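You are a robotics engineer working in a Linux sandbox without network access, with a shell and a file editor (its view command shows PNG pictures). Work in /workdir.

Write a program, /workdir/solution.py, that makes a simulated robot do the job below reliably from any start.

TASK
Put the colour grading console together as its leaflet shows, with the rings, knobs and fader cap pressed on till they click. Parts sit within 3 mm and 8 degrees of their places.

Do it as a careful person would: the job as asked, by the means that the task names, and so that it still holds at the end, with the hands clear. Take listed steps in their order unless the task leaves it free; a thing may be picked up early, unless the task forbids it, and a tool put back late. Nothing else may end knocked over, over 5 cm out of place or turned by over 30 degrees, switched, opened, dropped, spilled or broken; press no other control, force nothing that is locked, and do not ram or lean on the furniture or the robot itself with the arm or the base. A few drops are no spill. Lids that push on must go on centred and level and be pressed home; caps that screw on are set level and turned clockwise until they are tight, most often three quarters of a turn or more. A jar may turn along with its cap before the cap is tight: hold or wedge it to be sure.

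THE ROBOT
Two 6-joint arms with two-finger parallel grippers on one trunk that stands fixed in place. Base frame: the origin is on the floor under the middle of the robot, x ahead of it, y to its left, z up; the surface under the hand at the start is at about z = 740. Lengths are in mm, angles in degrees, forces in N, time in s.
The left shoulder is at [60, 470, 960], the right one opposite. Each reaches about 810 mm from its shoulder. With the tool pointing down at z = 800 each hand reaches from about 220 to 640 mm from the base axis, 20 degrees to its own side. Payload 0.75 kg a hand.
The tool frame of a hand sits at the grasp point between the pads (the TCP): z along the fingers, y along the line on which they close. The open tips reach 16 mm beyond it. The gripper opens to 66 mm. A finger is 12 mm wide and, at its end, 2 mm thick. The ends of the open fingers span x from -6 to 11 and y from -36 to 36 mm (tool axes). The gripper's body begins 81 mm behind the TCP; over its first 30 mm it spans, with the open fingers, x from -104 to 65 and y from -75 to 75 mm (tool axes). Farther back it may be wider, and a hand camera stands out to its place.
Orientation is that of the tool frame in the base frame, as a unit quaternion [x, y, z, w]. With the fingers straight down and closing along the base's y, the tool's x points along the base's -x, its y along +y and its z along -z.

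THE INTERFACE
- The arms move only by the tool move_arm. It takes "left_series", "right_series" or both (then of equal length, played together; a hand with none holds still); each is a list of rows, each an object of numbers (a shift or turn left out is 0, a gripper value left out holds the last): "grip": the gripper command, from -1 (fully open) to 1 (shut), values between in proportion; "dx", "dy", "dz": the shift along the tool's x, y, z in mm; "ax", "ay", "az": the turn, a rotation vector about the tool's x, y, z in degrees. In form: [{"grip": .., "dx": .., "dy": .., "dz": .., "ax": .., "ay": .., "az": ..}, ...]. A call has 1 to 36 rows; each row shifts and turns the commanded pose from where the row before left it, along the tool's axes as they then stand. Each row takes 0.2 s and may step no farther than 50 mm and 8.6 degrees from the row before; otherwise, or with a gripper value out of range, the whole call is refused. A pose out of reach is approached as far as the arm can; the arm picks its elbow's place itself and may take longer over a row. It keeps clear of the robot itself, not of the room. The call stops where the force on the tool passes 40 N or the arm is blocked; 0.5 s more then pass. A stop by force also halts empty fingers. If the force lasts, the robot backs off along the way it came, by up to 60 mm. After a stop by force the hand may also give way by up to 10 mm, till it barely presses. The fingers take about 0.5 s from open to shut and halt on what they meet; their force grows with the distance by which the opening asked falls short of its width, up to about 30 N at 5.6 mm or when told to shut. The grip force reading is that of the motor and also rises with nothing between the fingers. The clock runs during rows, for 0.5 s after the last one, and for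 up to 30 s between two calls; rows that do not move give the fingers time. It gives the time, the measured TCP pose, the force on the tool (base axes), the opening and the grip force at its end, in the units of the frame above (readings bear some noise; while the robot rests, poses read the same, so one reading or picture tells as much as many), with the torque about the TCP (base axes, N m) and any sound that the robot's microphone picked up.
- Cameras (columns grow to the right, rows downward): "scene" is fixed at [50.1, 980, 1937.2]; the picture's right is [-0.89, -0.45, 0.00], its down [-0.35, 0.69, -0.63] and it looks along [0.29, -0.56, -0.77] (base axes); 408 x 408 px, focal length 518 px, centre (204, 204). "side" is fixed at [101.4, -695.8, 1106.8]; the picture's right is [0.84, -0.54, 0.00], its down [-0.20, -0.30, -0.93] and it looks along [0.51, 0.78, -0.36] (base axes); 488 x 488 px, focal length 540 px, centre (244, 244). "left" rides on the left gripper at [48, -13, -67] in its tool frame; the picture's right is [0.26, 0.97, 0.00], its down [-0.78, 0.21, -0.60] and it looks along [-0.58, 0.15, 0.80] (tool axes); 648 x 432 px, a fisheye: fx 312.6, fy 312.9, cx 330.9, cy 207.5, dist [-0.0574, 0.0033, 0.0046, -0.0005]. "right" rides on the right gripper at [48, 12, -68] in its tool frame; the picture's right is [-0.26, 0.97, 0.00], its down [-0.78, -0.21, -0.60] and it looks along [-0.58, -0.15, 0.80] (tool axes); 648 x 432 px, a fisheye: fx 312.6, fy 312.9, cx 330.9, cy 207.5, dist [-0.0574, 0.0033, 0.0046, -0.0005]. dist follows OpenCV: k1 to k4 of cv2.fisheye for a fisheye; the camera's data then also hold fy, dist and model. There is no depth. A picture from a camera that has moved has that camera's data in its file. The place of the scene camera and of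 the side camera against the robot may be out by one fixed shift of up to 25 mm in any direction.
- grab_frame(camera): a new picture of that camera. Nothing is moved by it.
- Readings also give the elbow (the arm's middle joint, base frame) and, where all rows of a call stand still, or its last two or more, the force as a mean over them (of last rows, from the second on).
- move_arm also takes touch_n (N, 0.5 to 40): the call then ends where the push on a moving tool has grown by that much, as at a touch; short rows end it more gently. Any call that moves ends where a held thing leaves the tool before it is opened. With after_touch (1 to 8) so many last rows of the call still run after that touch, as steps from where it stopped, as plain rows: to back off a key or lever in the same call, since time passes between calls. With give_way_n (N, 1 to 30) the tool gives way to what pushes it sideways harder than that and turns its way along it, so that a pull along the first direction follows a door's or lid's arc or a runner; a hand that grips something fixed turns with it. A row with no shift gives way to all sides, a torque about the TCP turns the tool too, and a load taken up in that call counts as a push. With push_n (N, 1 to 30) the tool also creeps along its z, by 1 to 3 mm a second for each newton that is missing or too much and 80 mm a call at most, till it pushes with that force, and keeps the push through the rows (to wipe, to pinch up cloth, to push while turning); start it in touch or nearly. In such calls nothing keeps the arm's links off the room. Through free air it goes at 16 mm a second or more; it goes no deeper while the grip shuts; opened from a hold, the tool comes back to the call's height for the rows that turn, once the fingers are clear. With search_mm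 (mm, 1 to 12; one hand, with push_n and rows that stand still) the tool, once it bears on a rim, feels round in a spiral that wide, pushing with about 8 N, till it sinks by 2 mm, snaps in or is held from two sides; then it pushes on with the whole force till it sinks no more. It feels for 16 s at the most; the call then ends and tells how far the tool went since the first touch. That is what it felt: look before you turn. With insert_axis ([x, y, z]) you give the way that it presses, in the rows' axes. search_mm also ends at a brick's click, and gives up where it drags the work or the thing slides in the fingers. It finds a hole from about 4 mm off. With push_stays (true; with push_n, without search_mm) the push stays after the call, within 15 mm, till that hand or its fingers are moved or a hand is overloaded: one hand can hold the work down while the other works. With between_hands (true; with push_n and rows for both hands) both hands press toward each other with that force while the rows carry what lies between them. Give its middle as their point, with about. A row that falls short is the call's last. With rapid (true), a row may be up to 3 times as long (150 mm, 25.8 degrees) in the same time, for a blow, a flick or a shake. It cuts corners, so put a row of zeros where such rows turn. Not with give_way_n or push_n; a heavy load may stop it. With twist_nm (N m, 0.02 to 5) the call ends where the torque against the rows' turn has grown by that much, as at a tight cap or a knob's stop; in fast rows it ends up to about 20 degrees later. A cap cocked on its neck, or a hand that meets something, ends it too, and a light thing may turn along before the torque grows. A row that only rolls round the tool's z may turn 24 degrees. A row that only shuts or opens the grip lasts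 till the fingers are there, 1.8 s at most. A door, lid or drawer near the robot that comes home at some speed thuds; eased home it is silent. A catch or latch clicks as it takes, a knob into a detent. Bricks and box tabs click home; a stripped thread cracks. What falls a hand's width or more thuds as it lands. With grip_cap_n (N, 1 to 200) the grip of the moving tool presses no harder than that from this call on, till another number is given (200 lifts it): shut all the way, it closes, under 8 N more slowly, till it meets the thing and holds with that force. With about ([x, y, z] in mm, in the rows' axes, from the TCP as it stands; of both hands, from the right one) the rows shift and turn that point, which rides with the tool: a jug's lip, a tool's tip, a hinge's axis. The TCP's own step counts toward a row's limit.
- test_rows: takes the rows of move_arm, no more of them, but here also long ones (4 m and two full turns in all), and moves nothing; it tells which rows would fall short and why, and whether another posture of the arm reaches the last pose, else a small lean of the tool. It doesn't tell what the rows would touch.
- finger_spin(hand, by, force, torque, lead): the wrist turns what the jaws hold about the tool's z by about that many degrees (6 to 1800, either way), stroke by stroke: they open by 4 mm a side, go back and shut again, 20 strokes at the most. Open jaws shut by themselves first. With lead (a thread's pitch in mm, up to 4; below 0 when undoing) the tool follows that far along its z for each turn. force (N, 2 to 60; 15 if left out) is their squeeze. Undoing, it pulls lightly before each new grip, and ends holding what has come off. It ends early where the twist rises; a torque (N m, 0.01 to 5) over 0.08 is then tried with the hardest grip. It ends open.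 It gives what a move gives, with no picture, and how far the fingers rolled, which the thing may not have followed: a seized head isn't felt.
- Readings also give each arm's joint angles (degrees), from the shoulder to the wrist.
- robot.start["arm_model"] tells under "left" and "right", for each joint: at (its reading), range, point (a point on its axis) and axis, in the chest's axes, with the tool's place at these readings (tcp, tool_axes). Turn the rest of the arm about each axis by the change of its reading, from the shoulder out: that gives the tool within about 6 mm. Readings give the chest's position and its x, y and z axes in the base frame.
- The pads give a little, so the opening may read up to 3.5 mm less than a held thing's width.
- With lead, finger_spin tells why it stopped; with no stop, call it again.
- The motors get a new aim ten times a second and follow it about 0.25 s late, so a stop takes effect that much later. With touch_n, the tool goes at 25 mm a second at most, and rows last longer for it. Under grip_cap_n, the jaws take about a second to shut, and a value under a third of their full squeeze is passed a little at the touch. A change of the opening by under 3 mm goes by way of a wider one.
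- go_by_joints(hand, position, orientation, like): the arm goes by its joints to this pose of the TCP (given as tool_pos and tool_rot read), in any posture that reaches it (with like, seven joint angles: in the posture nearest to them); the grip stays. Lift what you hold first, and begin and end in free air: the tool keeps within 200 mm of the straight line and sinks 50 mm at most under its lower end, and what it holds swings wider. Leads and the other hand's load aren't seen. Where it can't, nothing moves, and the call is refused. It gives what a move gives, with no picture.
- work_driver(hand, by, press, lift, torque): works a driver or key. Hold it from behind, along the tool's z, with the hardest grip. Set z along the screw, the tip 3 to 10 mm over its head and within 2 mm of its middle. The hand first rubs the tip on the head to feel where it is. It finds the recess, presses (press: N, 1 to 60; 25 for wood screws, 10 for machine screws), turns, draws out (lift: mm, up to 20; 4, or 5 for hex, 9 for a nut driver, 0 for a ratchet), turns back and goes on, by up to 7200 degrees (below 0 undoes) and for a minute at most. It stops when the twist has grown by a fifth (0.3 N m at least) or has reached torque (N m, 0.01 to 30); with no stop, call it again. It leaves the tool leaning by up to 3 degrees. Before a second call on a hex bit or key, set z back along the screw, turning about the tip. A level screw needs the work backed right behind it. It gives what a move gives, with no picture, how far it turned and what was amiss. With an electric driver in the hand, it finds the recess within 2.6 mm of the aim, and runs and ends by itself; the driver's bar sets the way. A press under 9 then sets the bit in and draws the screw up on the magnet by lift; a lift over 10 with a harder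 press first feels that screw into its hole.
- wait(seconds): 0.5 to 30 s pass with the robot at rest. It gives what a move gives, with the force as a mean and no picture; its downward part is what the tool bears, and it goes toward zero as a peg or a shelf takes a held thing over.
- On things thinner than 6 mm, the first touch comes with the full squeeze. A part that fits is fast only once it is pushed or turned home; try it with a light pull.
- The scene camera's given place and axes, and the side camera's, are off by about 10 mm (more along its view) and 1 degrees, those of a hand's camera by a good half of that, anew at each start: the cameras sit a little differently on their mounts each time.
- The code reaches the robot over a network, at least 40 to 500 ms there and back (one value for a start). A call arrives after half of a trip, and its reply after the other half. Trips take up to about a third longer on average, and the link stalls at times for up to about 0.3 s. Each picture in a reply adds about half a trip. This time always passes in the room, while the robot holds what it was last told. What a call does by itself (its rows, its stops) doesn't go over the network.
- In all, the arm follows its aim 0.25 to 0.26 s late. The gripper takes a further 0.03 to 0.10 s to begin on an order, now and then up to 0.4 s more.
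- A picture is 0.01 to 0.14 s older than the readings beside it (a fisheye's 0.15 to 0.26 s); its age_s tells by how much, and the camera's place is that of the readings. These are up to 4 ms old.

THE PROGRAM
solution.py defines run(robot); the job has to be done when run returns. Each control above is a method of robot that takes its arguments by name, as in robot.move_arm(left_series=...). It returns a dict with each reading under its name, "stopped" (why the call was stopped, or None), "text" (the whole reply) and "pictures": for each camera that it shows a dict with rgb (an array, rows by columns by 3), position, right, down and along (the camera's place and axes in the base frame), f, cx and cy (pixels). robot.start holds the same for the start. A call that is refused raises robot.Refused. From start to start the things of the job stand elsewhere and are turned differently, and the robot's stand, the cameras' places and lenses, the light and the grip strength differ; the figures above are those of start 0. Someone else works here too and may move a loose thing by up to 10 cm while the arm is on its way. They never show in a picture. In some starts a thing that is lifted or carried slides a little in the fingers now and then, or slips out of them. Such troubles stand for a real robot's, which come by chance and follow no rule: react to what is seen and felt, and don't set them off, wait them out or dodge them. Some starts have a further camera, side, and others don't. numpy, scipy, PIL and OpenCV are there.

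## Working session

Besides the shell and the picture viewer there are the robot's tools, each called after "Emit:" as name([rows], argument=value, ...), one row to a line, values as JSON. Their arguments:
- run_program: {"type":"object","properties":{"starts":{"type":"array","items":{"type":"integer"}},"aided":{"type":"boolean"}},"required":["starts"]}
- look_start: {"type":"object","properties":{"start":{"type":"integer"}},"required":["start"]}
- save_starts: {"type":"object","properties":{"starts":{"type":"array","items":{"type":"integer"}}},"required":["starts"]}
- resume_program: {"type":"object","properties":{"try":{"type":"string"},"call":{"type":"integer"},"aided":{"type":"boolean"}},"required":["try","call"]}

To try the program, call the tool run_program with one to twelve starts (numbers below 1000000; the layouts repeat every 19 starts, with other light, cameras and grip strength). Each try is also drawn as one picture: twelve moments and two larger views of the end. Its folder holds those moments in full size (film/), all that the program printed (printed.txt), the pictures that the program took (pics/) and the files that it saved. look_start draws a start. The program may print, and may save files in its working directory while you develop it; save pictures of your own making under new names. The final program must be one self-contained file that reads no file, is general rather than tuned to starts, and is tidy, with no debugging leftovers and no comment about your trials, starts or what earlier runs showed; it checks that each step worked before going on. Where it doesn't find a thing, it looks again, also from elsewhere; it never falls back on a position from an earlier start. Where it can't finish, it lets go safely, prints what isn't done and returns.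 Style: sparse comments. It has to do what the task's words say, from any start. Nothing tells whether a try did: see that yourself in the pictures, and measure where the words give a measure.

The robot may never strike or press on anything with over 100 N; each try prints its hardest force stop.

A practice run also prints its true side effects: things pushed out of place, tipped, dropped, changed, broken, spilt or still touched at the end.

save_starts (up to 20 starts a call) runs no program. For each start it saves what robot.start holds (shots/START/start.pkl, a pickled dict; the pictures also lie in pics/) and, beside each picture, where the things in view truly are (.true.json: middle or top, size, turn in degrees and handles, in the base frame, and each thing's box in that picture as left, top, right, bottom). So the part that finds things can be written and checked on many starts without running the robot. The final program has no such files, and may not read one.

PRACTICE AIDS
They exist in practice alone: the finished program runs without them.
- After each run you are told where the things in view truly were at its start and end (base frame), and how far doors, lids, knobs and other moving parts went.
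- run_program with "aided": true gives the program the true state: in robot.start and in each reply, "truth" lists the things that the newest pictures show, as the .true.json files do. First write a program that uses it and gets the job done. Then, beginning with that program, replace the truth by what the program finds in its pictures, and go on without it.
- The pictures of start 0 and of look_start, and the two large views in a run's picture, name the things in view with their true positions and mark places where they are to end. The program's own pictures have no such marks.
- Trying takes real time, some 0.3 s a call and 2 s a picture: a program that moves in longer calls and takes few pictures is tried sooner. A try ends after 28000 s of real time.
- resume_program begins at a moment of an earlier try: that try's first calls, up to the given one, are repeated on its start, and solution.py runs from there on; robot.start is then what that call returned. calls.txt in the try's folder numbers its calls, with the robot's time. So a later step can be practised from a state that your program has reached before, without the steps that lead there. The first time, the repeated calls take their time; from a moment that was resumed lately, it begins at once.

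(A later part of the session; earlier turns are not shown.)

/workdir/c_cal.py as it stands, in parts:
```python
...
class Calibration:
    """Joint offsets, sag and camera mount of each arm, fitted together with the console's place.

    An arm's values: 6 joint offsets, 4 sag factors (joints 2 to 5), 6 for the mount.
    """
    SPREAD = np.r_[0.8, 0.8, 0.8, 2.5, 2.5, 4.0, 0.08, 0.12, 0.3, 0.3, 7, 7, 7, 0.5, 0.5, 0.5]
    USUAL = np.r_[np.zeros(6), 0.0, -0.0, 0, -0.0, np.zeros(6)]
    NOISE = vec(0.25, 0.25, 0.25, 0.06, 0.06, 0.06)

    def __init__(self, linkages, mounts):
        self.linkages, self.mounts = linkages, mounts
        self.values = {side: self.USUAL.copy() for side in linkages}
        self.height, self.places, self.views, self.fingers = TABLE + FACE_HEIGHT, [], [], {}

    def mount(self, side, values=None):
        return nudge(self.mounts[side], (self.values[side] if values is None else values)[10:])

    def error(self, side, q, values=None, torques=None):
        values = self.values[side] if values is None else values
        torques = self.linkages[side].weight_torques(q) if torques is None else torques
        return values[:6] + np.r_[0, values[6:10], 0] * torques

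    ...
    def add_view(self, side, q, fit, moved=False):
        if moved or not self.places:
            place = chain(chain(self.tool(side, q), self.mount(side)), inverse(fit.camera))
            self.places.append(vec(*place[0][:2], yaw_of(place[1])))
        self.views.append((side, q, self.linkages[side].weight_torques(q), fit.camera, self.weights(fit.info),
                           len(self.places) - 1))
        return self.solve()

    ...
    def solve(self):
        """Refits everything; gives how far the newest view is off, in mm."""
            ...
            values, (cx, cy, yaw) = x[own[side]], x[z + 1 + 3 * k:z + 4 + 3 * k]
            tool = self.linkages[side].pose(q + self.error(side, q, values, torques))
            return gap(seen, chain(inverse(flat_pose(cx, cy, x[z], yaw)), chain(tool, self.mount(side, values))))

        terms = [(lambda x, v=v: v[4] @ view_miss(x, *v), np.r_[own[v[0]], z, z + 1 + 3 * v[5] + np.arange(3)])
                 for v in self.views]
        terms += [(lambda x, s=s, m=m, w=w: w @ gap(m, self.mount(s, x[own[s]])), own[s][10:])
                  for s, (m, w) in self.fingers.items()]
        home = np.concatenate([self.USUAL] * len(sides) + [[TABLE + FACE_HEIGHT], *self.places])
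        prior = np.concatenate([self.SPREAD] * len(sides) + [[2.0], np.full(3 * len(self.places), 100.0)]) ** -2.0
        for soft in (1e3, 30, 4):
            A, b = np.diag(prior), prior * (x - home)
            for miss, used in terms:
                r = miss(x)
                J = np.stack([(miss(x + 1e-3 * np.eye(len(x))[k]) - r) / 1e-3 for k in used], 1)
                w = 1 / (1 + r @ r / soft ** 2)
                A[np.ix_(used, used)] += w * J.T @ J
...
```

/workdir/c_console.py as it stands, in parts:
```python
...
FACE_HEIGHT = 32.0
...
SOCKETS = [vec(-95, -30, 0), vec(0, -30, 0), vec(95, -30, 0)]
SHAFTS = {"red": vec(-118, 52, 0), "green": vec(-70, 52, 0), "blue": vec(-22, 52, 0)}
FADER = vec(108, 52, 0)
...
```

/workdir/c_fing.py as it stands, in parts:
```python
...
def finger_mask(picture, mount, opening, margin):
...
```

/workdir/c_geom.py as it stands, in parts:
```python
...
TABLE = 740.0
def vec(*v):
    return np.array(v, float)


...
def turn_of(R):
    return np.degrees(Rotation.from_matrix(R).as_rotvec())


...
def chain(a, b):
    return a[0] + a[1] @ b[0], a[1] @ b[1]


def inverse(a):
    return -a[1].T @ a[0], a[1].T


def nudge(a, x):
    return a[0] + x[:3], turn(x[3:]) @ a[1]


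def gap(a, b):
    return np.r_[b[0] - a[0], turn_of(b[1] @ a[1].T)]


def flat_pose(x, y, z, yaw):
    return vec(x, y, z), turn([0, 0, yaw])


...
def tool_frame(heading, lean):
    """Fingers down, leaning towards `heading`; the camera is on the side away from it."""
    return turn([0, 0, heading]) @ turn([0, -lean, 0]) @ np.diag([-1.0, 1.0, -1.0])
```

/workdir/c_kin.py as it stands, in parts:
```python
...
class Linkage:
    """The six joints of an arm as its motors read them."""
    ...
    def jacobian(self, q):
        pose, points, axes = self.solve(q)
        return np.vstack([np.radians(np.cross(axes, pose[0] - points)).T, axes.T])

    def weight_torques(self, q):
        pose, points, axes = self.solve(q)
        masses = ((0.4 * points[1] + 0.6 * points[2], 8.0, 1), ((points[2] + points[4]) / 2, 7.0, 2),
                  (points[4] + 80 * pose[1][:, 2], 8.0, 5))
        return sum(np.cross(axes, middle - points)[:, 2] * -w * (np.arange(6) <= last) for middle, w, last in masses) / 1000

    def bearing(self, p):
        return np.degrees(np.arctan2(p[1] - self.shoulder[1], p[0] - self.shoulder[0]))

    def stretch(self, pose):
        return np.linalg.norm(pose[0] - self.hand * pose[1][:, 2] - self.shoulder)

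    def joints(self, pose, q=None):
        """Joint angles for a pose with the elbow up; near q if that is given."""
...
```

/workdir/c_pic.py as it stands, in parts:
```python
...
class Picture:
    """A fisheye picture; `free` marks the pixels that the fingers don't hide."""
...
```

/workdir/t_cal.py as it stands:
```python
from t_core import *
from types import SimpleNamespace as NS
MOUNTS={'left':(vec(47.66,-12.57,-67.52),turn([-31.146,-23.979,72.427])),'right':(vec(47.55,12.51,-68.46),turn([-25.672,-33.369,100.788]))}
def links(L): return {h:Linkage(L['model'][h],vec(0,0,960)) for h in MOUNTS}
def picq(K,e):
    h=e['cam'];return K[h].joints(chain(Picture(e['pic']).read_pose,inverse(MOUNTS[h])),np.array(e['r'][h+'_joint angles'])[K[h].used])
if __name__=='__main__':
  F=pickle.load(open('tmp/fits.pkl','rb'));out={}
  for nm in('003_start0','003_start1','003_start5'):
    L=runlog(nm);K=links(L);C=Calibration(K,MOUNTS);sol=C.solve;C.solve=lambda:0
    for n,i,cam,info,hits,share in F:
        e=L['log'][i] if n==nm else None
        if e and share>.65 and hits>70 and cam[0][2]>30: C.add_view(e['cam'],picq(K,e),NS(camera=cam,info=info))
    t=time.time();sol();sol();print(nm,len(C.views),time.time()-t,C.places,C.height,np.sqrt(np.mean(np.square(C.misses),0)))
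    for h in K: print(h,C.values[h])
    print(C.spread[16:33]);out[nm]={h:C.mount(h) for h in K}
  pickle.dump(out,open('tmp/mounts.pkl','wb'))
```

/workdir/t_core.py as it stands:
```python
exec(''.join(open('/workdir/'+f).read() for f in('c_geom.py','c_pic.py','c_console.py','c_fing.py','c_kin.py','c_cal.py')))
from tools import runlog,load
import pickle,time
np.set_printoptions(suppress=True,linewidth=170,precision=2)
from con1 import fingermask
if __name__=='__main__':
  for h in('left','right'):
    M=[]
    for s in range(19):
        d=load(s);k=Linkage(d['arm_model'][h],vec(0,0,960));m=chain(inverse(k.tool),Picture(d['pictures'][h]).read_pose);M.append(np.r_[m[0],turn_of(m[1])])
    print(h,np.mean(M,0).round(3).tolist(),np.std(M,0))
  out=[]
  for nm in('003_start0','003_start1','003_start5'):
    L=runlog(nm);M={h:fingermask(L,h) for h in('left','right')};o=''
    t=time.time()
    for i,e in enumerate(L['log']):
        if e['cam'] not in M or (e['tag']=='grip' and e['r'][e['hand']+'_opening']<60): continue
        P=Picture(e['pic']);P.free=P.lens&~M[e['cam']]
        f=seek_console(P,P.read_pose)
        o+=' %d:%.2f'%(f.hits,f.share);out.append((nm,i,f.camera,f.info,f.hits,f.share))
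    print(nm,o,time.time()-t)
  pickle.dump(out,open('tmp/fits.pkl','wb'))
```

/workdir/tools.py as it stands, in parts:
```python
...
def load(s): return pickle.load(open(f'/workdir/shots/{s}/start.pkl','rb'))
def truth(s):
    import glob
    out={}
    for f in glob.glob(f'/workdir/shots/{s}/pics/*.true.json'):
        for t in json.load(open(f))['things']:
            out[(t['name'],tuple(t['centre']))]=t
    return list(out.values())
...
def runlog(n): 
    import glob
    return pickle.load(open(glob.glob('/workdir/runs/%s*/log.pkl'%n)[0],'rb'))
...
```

View /workdir/tmp/a.png

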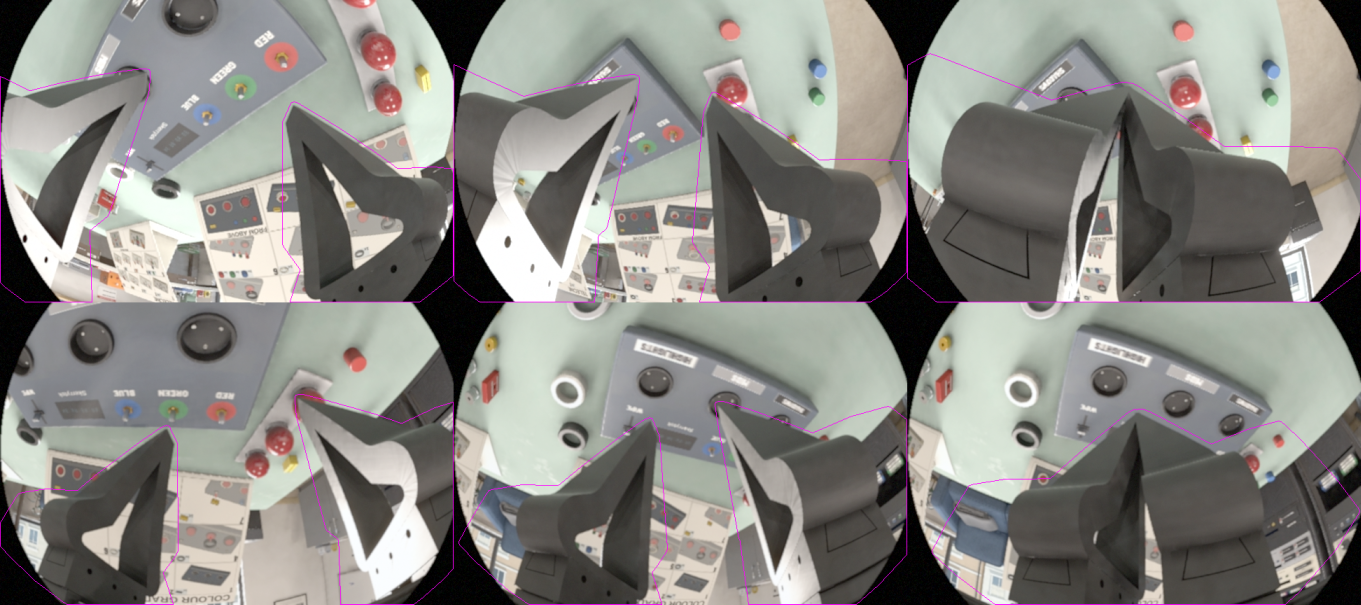

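```bash
cd /workdir; cat > t_k.py <<'EOF'
from t_cal import *
for nm in('003_start0','003_start1','003_start5'):
  L=runlog(nm);K=links(L)
  for h in K:
    D=[];T=[];W=[]
    for e in L['log']:
        if e['hand']!=h: continue
        r=e['r'];q=np.array(r[h+'_joint angles'])[K[h].used];qc=K[h].joints(e['cmd'],q)
        if abs(qc-q).max()>5: continue
        J=K[h].jacobian(q);tau=np.degrees(J[:3].T@r[h+'_ft_force'])/1000+J[3:].T@r[h+'_ft_torque']
        D.append(q-qc);T.append(tau);W.append(K[h].weight_torques(q))
    D,T,W=map(np.array,(D,T,W));o=''
    for j in range(6):
        A=np.c_[np.radians(D[:,j]),np.ones(len(D)),W[:,j] if j in(1,2,3,4) else 0*W[:,j]];c=np.linalg.lstsq(A,T[:,j],rcond=None)[0]
        o+=' | k%.0f c%.2f w%.2f s%.2f/%.2f'%(*c,np.std(A@c-T[:,j]),np.std(T[:,j]))
    print(nm[-1],h[0],len(D),o)
print(np.c_[D,T][:25])
EOF
python t_k.py; cat e2.py; cat runs/004_start0/out.txt | head -30
```

```text
0 l 26  | k4 c-0.19 w0.00 s0.84/0.84 | k-2 c-2.93 w0.48 s1.33/1.40 | k122 c-23.05 w6.81 s3.46/3.93 | k-1 c-0.04 w-0.01 s0.15/0.15 | k-28 c2.21 w-7.30 s3.17/3.22 | k-1 c0.00 w0.00 s0.04/0.04
0 r 26  | k30 c0.05 w0.00 s0.53/0.53 | k12 c-2.64 w0.51 s0.91/1.09 | k118 c-38.39 w11.90 s2.29/3.25 | k6 c-0.01 w0.97 s0.16/0.18 | k-11 c2.21 w-3.87 s2.16/2.19 | k-2 c-0.01 w0.00 s0.04/0.05
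1 l 26  | k76 c0.19 w0.00 s0.81/0.87 | k-15 c0.97 w-0.01 s1.23/1.26 | k98 c-40.81 w12.22 s2.75/3.47 | k-17 c0.00 w0.38 s0.15/0.17 | k-22 c1.73 w-2.07 s2.61/2.63 | k-2 c-0.01 w0.00 s0.04/0.04
1 r 26  | k-3 c0.05 w0.00 s0.53/0.53 | k5 c-2.15 w0.39 s0.91/1.01 | k134 c-25.82 w8.05 s1.92/3.09 | k14 c-0.07 w0.66 s0.14/0.17 | k-170 c1.40 w3.44 s1.95/2.14 | k-0 c-0.02 w0.00 s0.05/0.05
5 l 26  | k156 c-0.17 w0.00 s0.86/0.94 | k-42 c0.83 w0.09 s1.47/1.68 | k398 c1.61 w-1.45 s3.31/4.66 | k4 c0.11 w-0.02 s0.19/0.19 | k-57 c1.31 w-5.90 s3.45/3.50 | k2 c0.00 w0.00 s0.04/0.04
5 r 26  | k45 c-0.26 w0.00 s0.63/0.64 | k-8 c-3.78 w0.60 s1.28/1.44 | k406 c-32.20 w10.04 s2.24/4.34 | k11 c-0.08 w-0.40 s0.17/0.18 | k-27 c1.51 w-4.21 s2.99/3.02 | k-2 c0.00 w0.00 s0.05/0.05
[[-0.22 -0.55  0.11  0.59  0.49 -0.15 -0.33  0.6   3.46  0.    2.3   0.07]
 [-0.22 -0.55 -0.09  0.59  0.49 -0.15  0.06  0.41  2.46  0.05  1.51  0.01]
 [-0.12 -0.45 -0.09  0.49  0.49 -0.05 -0.37 -0.08  2.14 -0.04  1.66  0.05]
 [-0.22 -0.45 -0.09  0.69  0.39 -0.15  0.21 -0.86 -1.95  0.01 -0.8  -0.03]
 [-0.14 -0.36  0.56  0.3   0.27 -0.09 -0.56  1.25  5.12  0.18  3.83  0.05]
 [ 0.05 -0.12 -0.08  0.26  0.25 -0.09 -0.97  3.05  6.32  0.01  4.97 -0.01]
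 [ 0.27  2.24 -0.58  0.42  0.67  0.    1.55 -0.36 -5.08  0.04 -3.39 -0.07]
 [ 0.21  1.67 -0.26  0.37 -0.42 -0.04  0.02 -0.06 -4.87 -0.12 -3.65 -0.02]
 [ 0.19 -0.5  -0.14  0.89  0.53 -0.36  0.47 -1.74 -0.25  0.03  0.53 -0.09]
 [ 0.02  1.64 -0.36  0.42 -0.2   0.13 -0.57  1.8  -2.71  0.02 -2.03  0.03]
 [ 0.09 -0.42  0.46  1.07 -0.12 -0.82 -0.48  2.08  5.84  0.21  3.49  0.02]
 [-0.1  -0.2  -0.08  0.09  0.33  0.23 -0.3   2.91  6.4  -0.28  4.92 -0.01]
 [-0.16 -0.06 -0.56  0.67  0.73 -0.27 -1.29  1.22  4.4   0.03  3.59  0.05]
 [-0.06  2.21 -0.8  -0.44  0.53  0.66 -0.06  0.42 -4.54 -0.15 -2.91 -0.05]
 [ 0.11 -0.43 -0.45  0.97  0.51 -0.45  0.31 -3.02 -3.08  0.28 -0.83 -0.06]
 [-0.03 -0.66  0.56  0.47  0.39  0.05  0.25  0.49  3.89 -0.13  2.35  0.08]
 [-0.27 -0.36  0.27  0.53  0.17  0.19  0.04  2.24  5.88 -0.28  3.87  0.06]
 [-0.07  2.05 -0.7  -0.1   0.5   0.6  -0.82 -0.15 -4.75  0.12 -3.18 -0.05]
 [ 0.22 -0.14 -0.04  0.65  0.26  0.05  0.45  3.21  6.72  0.07  5.21 -0.03]
 [ 0.12 -0.23  0.1   0.66 -0.05  0.44  0.01  0.03  1.01  0.09  1.28  0.02]
 [ 0.27  2.   -0.56  0.46  0.34 -0.08 -0.82 -0.66 -5.33 -0.1  -3.59 -0.04]
 [-0.11 -0.38  0.48  0.3   0.23  0.05  0.18  2.2   5.81 -0.41  4.16 -0.03]
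 [-0.02  2.07 -0.86  0.06  0.53  0.42 -1.67  0.79 -3.85  0.27 -2.84 -0.07]
 [ 0.15  1.69 -0.34  0.54  0.48 -0.08 -0.72  0.61 -3.58  0.28 -2.03  0.04]
 [ 0.15  1.69 -0.34  0.54  0.48 -0.08 -0.29  1.29 -2.99  0.35 -1.79  0.08]]
def run(robot):
    b=Bot(robot);h='right';m=robot.start['arm_model'][h];rec=[]
    b.move('left',[330,520,1020],DOWN)
    p=np.array([400,-200,950.]);b.move(h,p,ori(radial(h,p),5))
    for a in (60,120,150): b.move(h,p,ori(radial(h,p)-a,0))
    p=np.array([520,-80,870.]);R=ori(radial(h,p)-155,-22);print(stretch(h,p,R))
    b.joints(h,p,R);q0=ik(m,p,R,b.r[h+'_joint angles'])
    def note(tag,qc):
        r=b.r;rec.append((tag,r['time'],qc,ik(m,*pose(r,h),r[h+'_joint angles']),r[h+'_joint angles'],r[h+'_ft_force'],r[h+'_ft_torque'],pose(r,h)[0]))
    note('j',q0)
    for i in range(8): b.r=robot.wait(seconds=1); note('wait',q0)
    for j in J:
        q=q0.copy();st=.2 if j==0 else .5
        for s in [1]*5+[-1]*10+[1]*5:
            q[j]+=s*st;b.move(h,*fk(m,q));note('s%d'%j,q.copy())
    for k in range(3):
        b.move(h,p+[-80,0,60],R);b.move(h,p,R);note('loop',q0)
    for k in range(2):
        b.move(h,p+[0,0,-40],R);b.move(h,p,R);note('up',q0)
        for i in range(5): b.r=robot.wait(seconds=2); note('wait',q0)
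        rows=[];c=(p,R)
        for a in list(np.linspace(2.5,0.2,12)*(-1)**np.arange(12))+[0]:
            q=q0.copy();q[J]+=a*np.array([.3,1,-1,.6,.6,.6]);n=fk(m,q);rows+=rows_to(*c,*n,step=50)+[{}];c=n
        b.rows(h,rows[:36]);note('dither',q0)
    b.joints(h,p,R);note('j',q0)
    pickle.dump(rec,open('log.pkl','wb'))
 t2.0 l [ 334.1  522.4 1017.7] err [ 4.1  2.4 -2.3] [0.3 0.5 0. ] F [11.1, 1.1, 0.4] op 65.8 0.0 None []
 t3.9 r [ 398.7 -200.5  956.8] err [-1.3 -0.5  6.8] [ 0.2 -0.3 -0.1] F [-1.9, -0.6, 4.6] op 66.2 0.1 None []
 t6.3 r [ 398.1 -200.6  952.7] err [-1.9 -0.6  2.7] [ 0.  -0.5  0.5] F [-9.7, -8.0, -3.1] op 66.2 0.1 None []
 t8.8 r [ 399.3 -201.2  952.5] err [-0.7 -1.2  2.5] [ 0.2 -0.1  0.5] F [-3.4, -2.0, 0.7] op 66.2 0.0 None []
 t10.4 r [ 399.7 -200.9  952.4] err [-0.3 -0.9  2.4] [ 0.3 -0.2  0.2] F [-7.2, -5.5, -1.4] op 66.2 0.1 None []
544.5379643188116
J t11.8 r [514.3 -82.8 860.7] err [-5.7 -2.8 -9.3] [-1.2  1.1  0.3] F [-15.1, -10.3, 0.1] op 66.2 0.1 None []
    [37.1, 43.2, 0.0, 64.2, 12.3, 55.1, 146.2]
 t26.0 r [517.  -81.4 860.3] err [-1.6 -3.  -9.7] [-0.6  0.8 -0.2] F [-1.2, -1.4, 1.9] op 66.2 0.0 None []
 t26.9 r [515.7 -80.1 860.4] err [-1.6 -3.3 -9.6] [-0.6  0.9 -0.1] F [-12.7, -9.5, 0.7] op 66.2 0.1 None []
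 t27.7 r [514.2 -78.4 860.3] err [-1.7 -3.2 -9.7] [-0.6  0.9 -0.1] F [-9.1, -7.5, -0.3] op 66.2 0.1 None []
 t28.6 r [512.8 -76.6 860.3] err [-1.7 -3.  -9.7] [-0.6  0.9 -0.3] F [-7.5, -6.6, 0.9] op 66.2 0.0 None []
 t29.5 r [511.1 -75.2 860.1] err [-2.  -3.2 -9.9] [-0.8  1.  -0.1] F [-10.5, -9.0, -0.4] op 66.2 0.0 None []
 t30.3 r [511.1 -75.1 860.2] err [-3.4 -1.5 -9.8] [-0.8  1.   0.1] F [-10.3, -8.4, -0.5] op 66.2 0.1 None []
 t31.2 r [512.3 -76.5 860. ] err [ -3.6  -1.3 -10. ] [-0.8  0.8  0.3] F [-6.4, -3.8, 0.9] op 66.2 0.1 None []
 t32.0 r [513.6 -78.  860.2] err [-3.7 -1.2 -9.8] [-0.6  1.   0.3] F [-7.8, -5.3, 0.0] op 66.2 0.0 None []
 t32.9 r [514.9 -79.1 860. ] err [ -3.7  -0.7 -10. ] [-0.8  0.9  0.1] F [-9.6, -6.7, 0.6] op 66.2 0.1 None []
 t33.7 r [516.2 -81.2 860.2] err [-3.8 -1.2 -9.8] [-0.8  1.   0.2] F [-6.2, -4.5, 1.0] op 66.2 0.0 None []
 t34.6 r [517.9 -83.1 859.9] err [ -3.5  -1.5 -10.1] [-0.9  0.9  0.3] F [-8.2, -5.1, 0.9] op 66.2 0.0 None []
 t35.4 r [519.4 -84.7 859.8] err [ -3.3  -1.5 -10.2] [-0.7  1.   0.2] F [-5.7, -3.5, 0.8] op 66.2 0.0 None []
 t36.3 r [521.  -86.1 860.2] err [-3.1 -1.3 -9.8] [-0.7  1.1  0.1] F [-8.5, -5.0, 1.8] op 66.2 0.1 None []
 t37.1 r [522.5 -88.5 859.9] err [ -2.9  -2.  -10.1] [-0.9  1.   0. ] F [-9.0, -7.2, 0.9] op 66.2 0.1 None []
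 t38.0 r [522.9 -89.  859.8] err [ -3.8  -0.9 -10.2] [-0.9  1.1  0.2] F [-11.4, -6.6, 0.6] op 66.2 0.0 None []
 t38.8 r [523.1 -89.1 859.8] err [ -2.3  -2.6 -10.2] [-1.   1.1 -0. ] F [-14.3, -10.1, -0.5] op 66.2 0.1 None []
 t39.7 r [523.5 -87.7 859.9] err [ -0.6  -2.9 -10.1] [-0.5  0.8 -0. ] F [6.7, 4.5, 3.2] op 66.2 0.1 None []
 t40.5 r [521.7 -85.8 859.7] err [ -1.   -2.6 -10.3] [-0.6  0.9  0. ] F [4.5, 2.3, 2.0] op 66.2 0.0 None []
 t41.4 r [520.2 -84.3 859.5] err [ -1.2  -2.7 -10.5] [-0.6  0.9 -0.3] F [4.4, 1.4, 2.0] op 66.2 0.0 None []
 t42.2 r [518.5 -82.8 859.3] err [ -1.5  -2.8 -10.7] [-0.8  0.8 -0.1] F [-6.3, -3.8, 1.3] op 66.2 0.1 None []
 t43.1 r [518.1 -83.1 858.3] err [-1.3 -2.6 -6.4] [-0.5  0.5 -0.1] F [-9.7, -7.7, 1.0] op 66.2 0.0 None []
 t44.0 r [518.1 -83.1 853.8] err [-0.6 -2.1 -5.7] [-0.5  0.3 -0.2] F [-1.9, -2.8, 3.4] op 66.2 0.2 None []
```

```bash
cd /workdir; cat > t_r.py <<'EOF'
from t_core import *
from tools import truth
SH={'l':vec(60,470,960),'r':vec(60,-470,960)}
def tilt(h,p,z):
    d=np.linalg.norm(p[:2]-SH[h][:2])
    for t in range(0,61):
        if np.hypot(d-200*np.sin(np.radians(t))*.985,z+200*np.cos(np.radians(t))-960)<=596: return t
    return 99
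print('   sockets L/R          shafts L/R          fader | balls(L) | rings(R) bgw | knobs(L) cap')
for s in range(19):
    T=truth(s);c=[t for t in T if 'console' in t['name']][0];C=flat_pose(*c['centre'][:2],772,c['yaw'])
    f=lambda p:'%2d/%2d'%tuple(tilt(h,C[0]+C[1]@p,800) for h in 'lr')
    g=lambda n,h:' '.join('%2d'%tilt(h,vec(*t['centre']),765) for t in sorted([t for t in T if t['name'].startswith(n)],key=lambda t:t['centre'][0]))
    print('%2d'%s,*[f(p) for p in SOCKETS],'|',*[f(p) for p in SHAFTS.values()],'|',f(FADER)[3:],'|',g('trackball','l'),'|',*[g(n+' track','r') for n in('black','grey','white')],'|',*[g(n,'l') for n in('red trim','green trim','blue trim','yellow f')])
EOF
python t_r.py; cat e1.py | head -40
```

```text
   sockets L/R          shafts L/R          fader | balls(L) | rings(R) bgw | knobs(L) cap
 0  7/ 3 32/ 0 99/ 0 | 16/26 27/16 41/ 8 |  0 |  0  9 28 |  3  0  0 |  0  0  0 21
 1  6/11 25/ 0 51/ 0 | 22/30 31/18 41/ 7 |  0 |  0  0  0 |  0  0  0 |  0 19  0 34
 2 13/21 35/ 0 99/ 0 | 28/46 38/33 52/23 |  1 |  0  0  0 |  1  0  0 |  0  0  0  0
 3 16/14 43/ 0 99/ 0 | 25/40 38/31 54/24 |  9 |  0  0  9 |  0  0  0 | 14  0  0  0
 4  6/ 6 32/ 0 99/ 0 | 13/31 25/22 39/15 |  0 |  0  0 15 | 17  0  0 |  0  0  0  8
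 5  5/13 28/ 0 99/ 0 | 17/36 27/25 39/16 |  0 |  0  0 12 |  1  0  0 |  0  0  0  6
 6  0/17 24/ 2 60/ 0 |  6/44 17/34 30/27 | 12 |  0  0 18 | 17  0  0 |  0  1  0  0
 7 19/21 37/ 0 99/ 0 | 39/43 49/29 99/17 |  0 |  0  0 14 |  0  0  0 |  0 25  0  3
 8 12/14 33/ 0 99/ 0 | 26/37 36/25 49/15 |  0 |  0  0 11 | 20  0  0 |  0  0  0  3
 9 11/12 30/ 0 59/ 0 | 27/33 36/21 48/10 |  0 |  0  0 15 | 19  0  0 |  0  0  0 29
10 13/11 34/ 0 99/ 0 | 28/32 38/20 51/10 |  0 |  0  4 22 | 11  0  0 |  0  0  0 23
11  3/ 0 29/ 0 99/ 0 | 10/23 21/14 35/ 7 |  0 |  0  1 18 |  7  0  0 |  0  0  0 26
12 10/ 6 32/ 0 99/ 0 | 23/27 34/16 46/ 6 |  0 |  0 15 36 | 19  0  0 |  0  0  0  5
13 12/12 39/ 0 99/ 0 | 20/38 32/29 48/22 |  9 |  0  0  0 |  0  0  0 |  0 10  0 20
14 20/22 38/ 0 99/ 0 | 39/45 49/31 99/20 |  0 |  0  0 13 |  0  0  0 |  0 16  0  0
15 10/ 7 34/ 0 99/ 0 | 20/30 32/20 45/11 |  0 |  0  0  0 | 19  0  0 |  0 27  0 34
16 11/10 35/ 0 99/ 0 | 22/34 33/24 47/15 |  0 |  0  0  7 |  0  0  0 |  0 19  0  4
17  9/ 8 33/ 0 99/ 0 | 19/31 30/21 44/12 |  0 |  0  0  5 | 11  0  0 |  0  9  0  2
18 19/22 42/ 2 99/ 0 | 35/48 47/35 99/25 |  3 |  0  0 11 |  0  0  0 |  0 14  0  0
def run(robot):
    b=Bot(robot); rng=np.random.default_rng(1)
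    con=b.thing('console')[0]; C=np.array(con['centre']); 
    PARK={'left':([330,520,1020],DOWN),'right':([330,-480,1020],DOWN)}
    b.move('left',*PARK['left']); b.move('right',*PARK['right'])
    for h in ('right','left'):
        sg=1 if h=='left' else -1
        b.move(h,[400,sg*150+C[1]+50,930],ori(-sg*40,10))
        for g in (-1,0,1,-1):
            b.grip(h,g,5); b.pic(h,tag='grip')
        for flip in (0,1):
            if flip:
                p=np.array([400,sg*150+C[1]+50,950]); b.move(h,p,ori(radial(h,p),5))
                for a in (60,120,160): b.move(h,p,ori(radial(h,p)+sg*a,0))
            n=0
            while n<10:
                p=C+[rng.uniform(-120,70) if not flip else rng.uniform(-40,100),rng.uniform(-150,150),rng.uniform(80,140)]
                tilt=rng.uniform(0,38); hd=radial(h,p)+(rng.uniform(-25,25) if not flip else sg*rng.uniform(140,165))
                R=ori(hd,-tilt if flip else tilt)
                if stretch(h,p,R)>596: continue
                n+=1
                b.move(h,p,R); b.pic(h,tag='flip' if flip else 'norm'); print(b.r[h+'_joint angles'])
        b.pic(h,'side'); b.pic(h,'scene')
        p=np.array([400,sg*150+C[1]+50,950])
        for a in (150,80,0): b.move(h,p,ori(radial(h,p)+sg*a,0))
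        b.move(h,*PARK[h])
    b.save()
```

```bash
cd /workdir; python - <<'EOF'
s=open('c_cal.py').read()
s=s.replace("    USUAL = np.r_[np.zeros(6), 0.0, -0.0, 0, -0.0, np.zeros(6)]\n","").replace("self.USUAL.copy()","np.zeros(len(self.SPREAD))").replace("np.concatenate([self.USUAL] * len(sides) + [[TABLE + FACE_HEIGHT], *self.places])","np.concatenate([np.zeros(z), [TABLE + FACE_HEIGHT], *self.places])")
s=s.replace("0.3, 0.3, 7, 7, 7, 0.5","0.3, 0.3, 7, 7, 7, 0.5")
open('c_cal.py','w').write(s)
EOF
cat > c_arm.py <<'EOF'
# ---------------------------------------------------------------- moving an arm

class Trouble(Exception):
    """A step didn't work out."""


class Arm:
    """One arm, steered by its joints' aims. Poses are those of the calibrated tool."""
    SLACK = vec(0.12, 1.1, 0.45, 0.3, 0.25, 0.25)   # how far friction holds each joint behind its aim
    FINE = vec(0.04, 0.08, 0.25, 0.15, 0.1, 0.4)

    def __init__(self, robot, side, cal):
        self.robot, self.side, self.cal, self.linkage = robot, side, cal, cal.linkages[side]
        self.note(robot.start)
        self.aim, self.way, self.droop = self.q.copy(), np.zeros(6), vec(0, 1.0, 0, 0, 0, 0)

    def note(self, reply):
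        side = self.side
        read = vec(*reply[side + "_tool_pos"]), Rotation.from_quat(reply[side + "_tool_rot"]).as_matrix()
        q = np.array(reply[side + "_joint angles"], float)[self.linkage.used]
        J = self.linkage.jacobian(q)
        self.q = q + np.linalg.solve(J.T @ J + np.eye(6), J.T @ gap(self.linkage.pose(q), read))
        self.opening, self.force = reply[side + "_opening"], vec(*reply[side + "_ft_force"])
        self.stopped, self.reply = reply.get("stopped"), reply

    def tool(self):
        return self.cal.tool(self.side, self.q)

    def joints_for(self, pose, near=None):
        q = self.linkage.joints(pose, near)
        return q - self.cal.error(self.side, q)

    def rows(self, aims, pace):
        rows, q, now = [], self.aim, self.linkage.pose(self.aim)
        for aim in aims:
            way = self.linkage.jacobian(q) @ (aim - q)
            n = int(max(np.linalg.norm(way[:3]) / pace, np.linalg.norm(way[3:]) / 7, abs(aim - q).max() / 7)) + 1
            while True:
                poses = [now] + [self.linkage.pose(q + (aim - q) * (i + 1) / n) for i in range(n)]
                steps = np.array([np.r_[d[0], turn_of(d[1])] for d in map(chain, map(inverse, poses), poses[1:])])
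                if np.linalg.norm(steps[:, :3], axis=1).max() < 48 and np.linalg.norm(steps[:, 3:], axis=1).max() < 8.4:
                    break
                n += 1
            rows += [dict(zip(("dx", "dy", "dz", "ax", "ay", "az"), map(float, step))) for step in steps]
            q, now = aim, poses[-1]
        return rows

    def send(self, rows, **options):
        for i in range(0, len(rows), 36):
            self.note(self.robot.move_arm(**{self.side + "_series": rows[i:i + 36]}, **options))
            if self.stopped:
                break

    def play(self, aims, pace=40, opening=None, **options):
        rows = self.rows(aims, pace)
        if opening is not None:
            rows[0]["grip"] = grip_for(opening)
        before = self.q
        self.send(rows, **options)
        self.aim = aims[-1]
        self.way = np.where(abs(self.q - before) > 0.25, np.sign(self.q - before), self.way)

    def anchor(self, aim):
        """Sets the aim outright, since a stop leaves it unknown."""
        pose = self.linkage.pose(aim)
        like = np.zeros(7)
        like[self.linkage.used] = aim
        self.note(self.robot.go_by_joints(hand=self.side, position=pose[0].tolist(), like=like.tolist(),
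                                          orientation=Rotation.from_matrix(pose[1]).as_quat().tolist()))
        self.aim = aim

    def go(self, poses, pace=40, opening=None, **options):
        """Through these poses, allowing for each joint's slack."""
        aims, q, way = [], self.q, self.way
        for pose in poses:
            goal = self.joints_for(pose, None if len(pose) > 2 else q) if isinstance(pose, tuple) else pose
            way = np.where(abs(goal - q) > 0.25, np.sign(goal - q), way)
            aims.append(goal - self.droop + way * self.SLACK)
            q = goal
        self.play(aims, pace, opening, **options)
        self.way = way
        if not self.stopped:
            self.droop = 0.3 * self.droop + 0.7 * (self.q - self.aim + way * self.SLACK)

    def line(self, pose, pace=15, **options):
        start = self.tool()
        n = int(np.linalg.norm(pose[0] - start[0]) / 15) + 1
        self.go([nudge(start, gap(start, pose) * (i + 1) / n) for i in range(n)], pace, **options)

    def settle(self, pose, within=0.5, height=1.0, tries=6):
        """Works the tool point onto a pose, with the joints that answer best. Gives what is left."""
        for _ in range(tries):
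            miss = gap(self.tool(), pose)
            if np.hypot(*miss[:2]) < within and abs(miss[2]) < height and np.linalg.norm(miss[3:]) < 1.5:
                break
            J = self.linkage.jacobian(self.q) * vec(1, 1, within / height, 0.3, 0.3, 0.3)[:, None]
            want = miss * vec(1, 1, within / height, 0.3, 0.3, 0.3)
            best = None
            for k in range(1, 64):
                used = (k >> np.arange(6)) & 1 > 0
                step = np.zeros(6)
                step[used] = np.linalg.solve(J[:, used].T @ J[:, used] + 0.02 * np.eye(used.sum()), J[:, used].T @ want)
                back = step * self.way < 0
                doubt = used * np.linalg.norm(J, axis=0) * (0.03 + 0.1 * abs(step) + 0.25 * back * self.SLACK)
                cost = ((want - J @ step) ** 2).sum() + doubt @ doubt
                if best is None or cost < best[0]:
                    best = cost, step, back
            _, step, back = best
            way = np.where(step != 0, np.sign(step), self.way)
            self.play([self.aim + step + back * way * 1.5 * self.SLACK], 10)
            self.way = way
        return gap(self.tool(), pose)

    def grip(self, opening, **options):
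        self.send([{"grip": grip_for(opening)}], **options)

    def look(self):
        picture = Picture(self.robot.grab_frame(camera=self.side)["pictures"][self.side])
        self.q = self.linkage.joints(chain(picture.read_pose, inverse(self.cal.mounts[self.side])), self.q)
        picture.side, picture.q, picture.opening = self.side, self.q, self.opening
        picture.free = picture.lens & ~finger_mask(picture, self.cal.mount(self.side), self.opening,
                                                   4 if self.side in self.cal.fingers else 30)
        return picture


def grip_for(opening):
    return float(np.clip(1 - opening / 33.0, -1, 1))


def flipped(arm, point, tilt, swing=0.0):
    """The tool leaning outwards by `tilt`, its camera on the far side."""
    roll = (166.0 if arm.side == "left" else -166.0) + swing
    return vec(*point), tool_frame(arm.linkage.bearing(point) + roll, -tilt)


def calibration_for(start):
    chest, linkages, mounts = vec(*start["chest position"]), {}, {}
    for side in ("left", "right"):
        linkages[side] = Linkage(start["arm_model"][side], chest)
        tool = vec(*start[side + "_tool_pos"]), Rotation.from_quat(start[side + "_tool_rot"]).as_matrix()
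        mounts[side] = chain(inverse(tool), Picture(start["pictures"][side]).read_pose)
    return Calibration(linkages, mounts)


EOF
sed -i "s/'c_cal.py')/'c_cal.py','c_arm.py')/" t_core.py
cat > t_a.py <<'EOF'
from t_cal import *
from types import SimpleNamespace as NS
for s in(0,1,2,3):
    d=load(s);C=calibration_for(d);print([gap(MOUNTS[h],C.mounts[h]) for h in MOUNTS])
print(d['arm_model']['right'])
for h in MOUNTS:
    a=Arm(NS(start=d),h,C);print(a.q,np.array(d[h+'_joint angles']))
    for p,t in(((520,-70,850),30),((400,0,800),0),((400,-300,760),0),((600,60 if h=='left' else -200,800),35)):
      for sw in(0,60,120,166):
        P=flipped(a,p,t,sw*(-1 if h=='left' else 1));q=a.joints_for(P);print(h,p,sw,q,abs(gap(C.tool(h,q),P)).max().round(2),round(a.linkage.stretch(P)))
EOF
python t_a.py
```

```text
[array([-0.08, -0.64,  0.17,  0.13,  0.02,  0.02]), array([-0.03,  0.13, -0.16,  0.02, -0.01,  0.05])]
[array([ 0.42, -0.15, -0.03, -0.09, -0.1 ,  0.08]), array([-0.24,  0.14,  0.14,  0.04, -0.06, -0.01])]
[array([ 0.38,  0.15, -0.23,  0.05,  0.06,  0.05]), array([ 0.17, -0.26, -0.06, -0.04, -0.11,  0.04])]
[array([ 0.58,  0.01,  0.2 , -0.06, -0.08,  0.05]), array([ 0.24,  0.1 , -0.08,  0.04, -0.11,  0.04])]
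{'at': [59.69, 8.56, 0.0, 75.41, -0.03, 96.75, 59.58], 'range': [[-175.0, 175.0], [-104.0, 70.0], [0.0, 0.0], [2.0, 178.0], [-175.0, 175.0], [-105.0, 126.0], [-175.0, 175.0]], 'point': [[60.0, -470.0, -48.1], [60.0, -470.0, 0.0], [60.0, -470.0, 0.0], [112.2, -380.6, 287.8], [212.6, -208.9, 308.8], [262.8, -123.1, 319.4], [262.2, -124.2, 214.6]], 'axis': [[0.0, 0.0, 1.0], [-0.8633, 0.5046, 0.0], [0.0, 0.0, 0.0], [-0.8633, 0.5046, 0.0], [0.5018, 0.8585, 0.1052], [-0.8633, 0.5047, -0.0005], [-0.0059, -0.011, -0.9999]], 'slides': [False, False, False, False, False, False, False], 'tcp': [261.7, -125.3, 119.6], 'tool_axes': [[-1.0, -0.0011, 0.0051], [-0.0012, 0.9999, -0.011], [-0.0051, -0.011, -0.9999]]}
[51.31 14.14 73.59  0.1  92.96 51.28] [51.3 14.1  0.  73.6  0.1 93.  51.3]
left (520, -70, 850) 0 [ 47.32  72.13  14.     8.6   68.23 162.59] 14.36 616
left (520, -70, 850) 60 [ 43.09  63.08 123.93 161.96  92.   -77.36] 189.36 691
left (520, -70, 850) 120 [  45.93   92.36  122.    171.    129.75 -141.71] 289.46 784
left (520, -70, 850) 166 [ 49.58  53.29 139.58   0.   -72.13  -0.04] 249.87 812
left (400, 0, 800) 0 [ 54.12  58.62  44.04   0.01  77.29 165.95] 0.0 581
left (400, 0, 800) 60 [ 54.12  58.64  44.01   0.05  77.34 105.94] 0.0 581
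left (400, 0, 800) 120 [54.12 58.67 43.96  0.04 77.41 45.94] 0.0 581
left (400, 0, 800) 166 [54.12 58.68 43.93  0.   77.44 -0.05] 0.0 581
left (400, -300, 760) 0 [ 66.78  54.26  95.77   3.3  -25.25 162.37] 227.8 842
left (400, -300, 760) 60 [ 66.56  54.14  96.66   1.99 -26.21 103.75] 231.02 842
left (400, -300, 760) 120 [ 66.34  54.13  96.71   0.84 -26.24  45.02] 231.36 842
left (400, -300, 760) 166 [ 66.18  54.13  96.73   0.   -26.25  -0.04] 231.55 842
left (600, 60, 800) 0 [ 34.41  58.09  52.31  16.08  36.8  153.08] 0.0 567
left (600, 60, 800) 60 [  27.35  148.12   14.    110.88  144.2  -148.83] 421.37 656
left (600, 60, 800) 120 [  30.67   87.08  129.85  165.95  118.32 -143.9 ] 290.17 762
left (600, 60, 800) 166 [ 37.2   57.65 141.18  -0.01 -73.    -0.04] 260.75 792
[59.67  8.57 75.41  0.01 96.72 59.56] [59.7  8.6  0.  75.4  0.  96.7 59.6]
right (520, -70, 850) 0 [ 38.32  40.7   74.11  13.82  37.02 154.28] 0.0 517
right (520, -70, 850) 60 [31.65 61.11 34.63 30.17 81.72 92.82] 0.0 593
right (520, -70, 850) 120 [  35.74   74.53  137.8   168.78  110.18 -142.2 ] 207.8 686
right (520, -70, 850) 166 [ 41.02  53.7  146.01  -0.   -76.61  -0.03] 200.81 712
right (400, 0, 800) 0 [ 54.12  58.67  43.94   0.01  77.35 165.95] 0.0 581
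right (400, 0, 800) 60 [ 54.12  58.71  43.87   0.04  77.41 105.94] 0.0 581
right (400, 0, 800) 120 [54.13 58.74 43.81  0.03 77.49 45.95] 0.0 581
right (400, 0, 800) 166 [54.14 58.73 43.82 -0.   77.5  -0.04] 0.0 581
right (400, -300, 760) 0 [ 26.57  28.35 113.57   0.02  38.05 165.93] 0.0 380
right (400, -300, 760) 60 [ 26.57  28.36 113.54   0.07  38.09 105.89] 0.0 380
right (400, -300, 760) 120 [ 26.58  28.37 113.52   0.05  38.15  45.91] 0.0 380
right (400, -300, 760) 166 [ 26.59  28.37 113.52  -0.    38.16  -0.03] 0.0 380
right (600, -200, 800) 0 [ 23.35  43.26  82.25  26.04  22.78 141.47] 0.0 493
right (600, -200, 800) 60 [15.67 62.68 43.06 36.45 74.27 84.85] 0.0 583
right (600, -200, 800) 120 [  19.31   80.69  138.12  164.96  109.16 -145.87] 272.26 688
right (600, -200, 800) 166 [ 26.58  49.88 144.02  -0.   -63.81  -0.04] 228.03 718
```

```bash
cd /workdir; cat > t_n.py <<'EOF'
from t_cal import *
F=pickle.load(open('tmp/fits.pkl','rb'))
for nm in('003_start0','003_start1','003_start5'):
  L=runlog(nm);K=links(L)
  qj=lambda e:np.array(e['r'][e['cam']+'_joint angles'])[K[e['cam']].used]
  rp=lambda e:(vec(*e['r'][e['cam']+'_tool_pos']),Rotation.from_quat(e['r'][e['cam']+'_tool_rot']).as_matrix())
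  qp=lambda e:K[e['cam']].joints(rp(e),qj(e))
  for h in K:
    E=[e for e in L['log'] if e['cam']==h]
    G=np.array([[np.r_[m[0],turn_of(m[1])] for m in(chain(inverse(rp(e)),K[h].pose(qj(e))),chain(inverse(rp(e)),K[h].pose(picq(K,e))))] for e in E])
    print(h,'joint-pose',G[:,0].mean(0),G[:,0].std(0),'\n   pic-pose',G[:,1].mean(0),G[:,1].std(0))
  for tag,f in(('joint',qj),('pose',qp),('pic',lambda e:picq(K,e)),('mean',lambda e:(picq(K,e)+qp(e)+qj(e))/3)):
    C=Calibration(K,MOUNTS);sol=C.solve;C.solve=lambda:0
    for n,i,cam,info,hits,share in F:
        e=L['log'][i] if n==nm else None
        if e and share>.65 and hits>120 and cam[0][2]>30: C.add_view(e['cam'],f(e),NS(camera=cam,info=info))
    sol();sol();print(nm,tag,len(C.views),np.median(np.abs(C.misses),0)*1.48)
EOF
python t_n.py
```

```text
left joint-pose [-0.1   0.16 -0.03  0.01 -0.02  0.01] [0.27 0.35 0.25 0.06 0.06 0.05] 
   pic-pose [ 0.42 -0.27  0.75  0.   -0.01  0.03] [0.34 0.2  0.15 0.05 0.05 0.04]
right joint-pose [-0.13  0.08 -0.14 -0.   -0.02  0.03] [0.29 0.24 0.22 0.05 0.08 0.06] 
   pic-pose [-0.09  0.14  0.01  0.   -0.02  0.04] [0.54 0.17 0.17 0.06 0.05 0.04]
003_start0 joint 37 [0.34 0.54 0.35 0.09 0.1  0.06]
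003_start0 pose 37 [0.29 0.17 0.19 0.12 0.09 0.07]
003_start0 pic 37 [0.28 0.28 0.2  0.07 0.09 0.06]
003_start0 mean 37 [0.33 0.29 0.23 0.09 0.09 0.06]
left joint-pose [-0.12 -0.15 -0.08 -0.   -0.02 -0.03] [0.27 0.32 0.26 0.06 0.05 0.05] 
   pic-pose [-0.05 -0.01 -0.18 -0.02 -0.    0.02] [0.29 0.32 0.14 0.04 0.06 0.03]
right joint-pose [ 0.07 -0.05  0.03 -0.    0.02  0.  ] [0.27 0.31 0.33 0.05 0.06 0.05] 
   pic-pose [-0.02  0.04  0.14 -0.02  0.01  0.06] [0.26 0.21 0.16 0.04 0.04 0.03]
003_start1 joint 9 [0.41 0.37 0.35 0.05 0.04 0.09]
003_start1 pose 9 [0.28 0.37 0.16 0.07 0.08 0.12]
003_start1 pic 9 [0.18 0.42 0.15 0.06 0.05 0.08]
003_start1 mean 9 [0.14 0.34 0.19 0.05 0.07 0.06]
left joint-pose [ 0.13  0.08 -0.02  0.02  0.01 -0.01] [0.32 0.25 0.27 0.06 0.07 0.05] 
   pic-pose [-0.28  0.    0.02  0.01 -0.01  0.02] [0.19 0.42 0.14 0.05 0.06 0.04]
right joint-pose [ 0.09  0.08  0.13  0.01 -0.    0.02] [0.33 0.33 0.31 0.06 0.06 0.06] 
   pic-pose [-0.04  0.19  0.02  0.01 -0.03  0.02] [0.33 0.26 0.17 0.07 0.04 0.04]
003_start5 joint 41 [0.52 0.35 0.47 0.09 0.07 0.06]
003_start5 pose 41 [0.36 0.36 0.29 0.09 0.09 0.07]
003_start5 pic 41 [0.35 0.3  0.36 0.08 0.07 0.05]
003_start5 mean 41 [0.35 0.35 0.34 0.07 0.09 0.06]
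```

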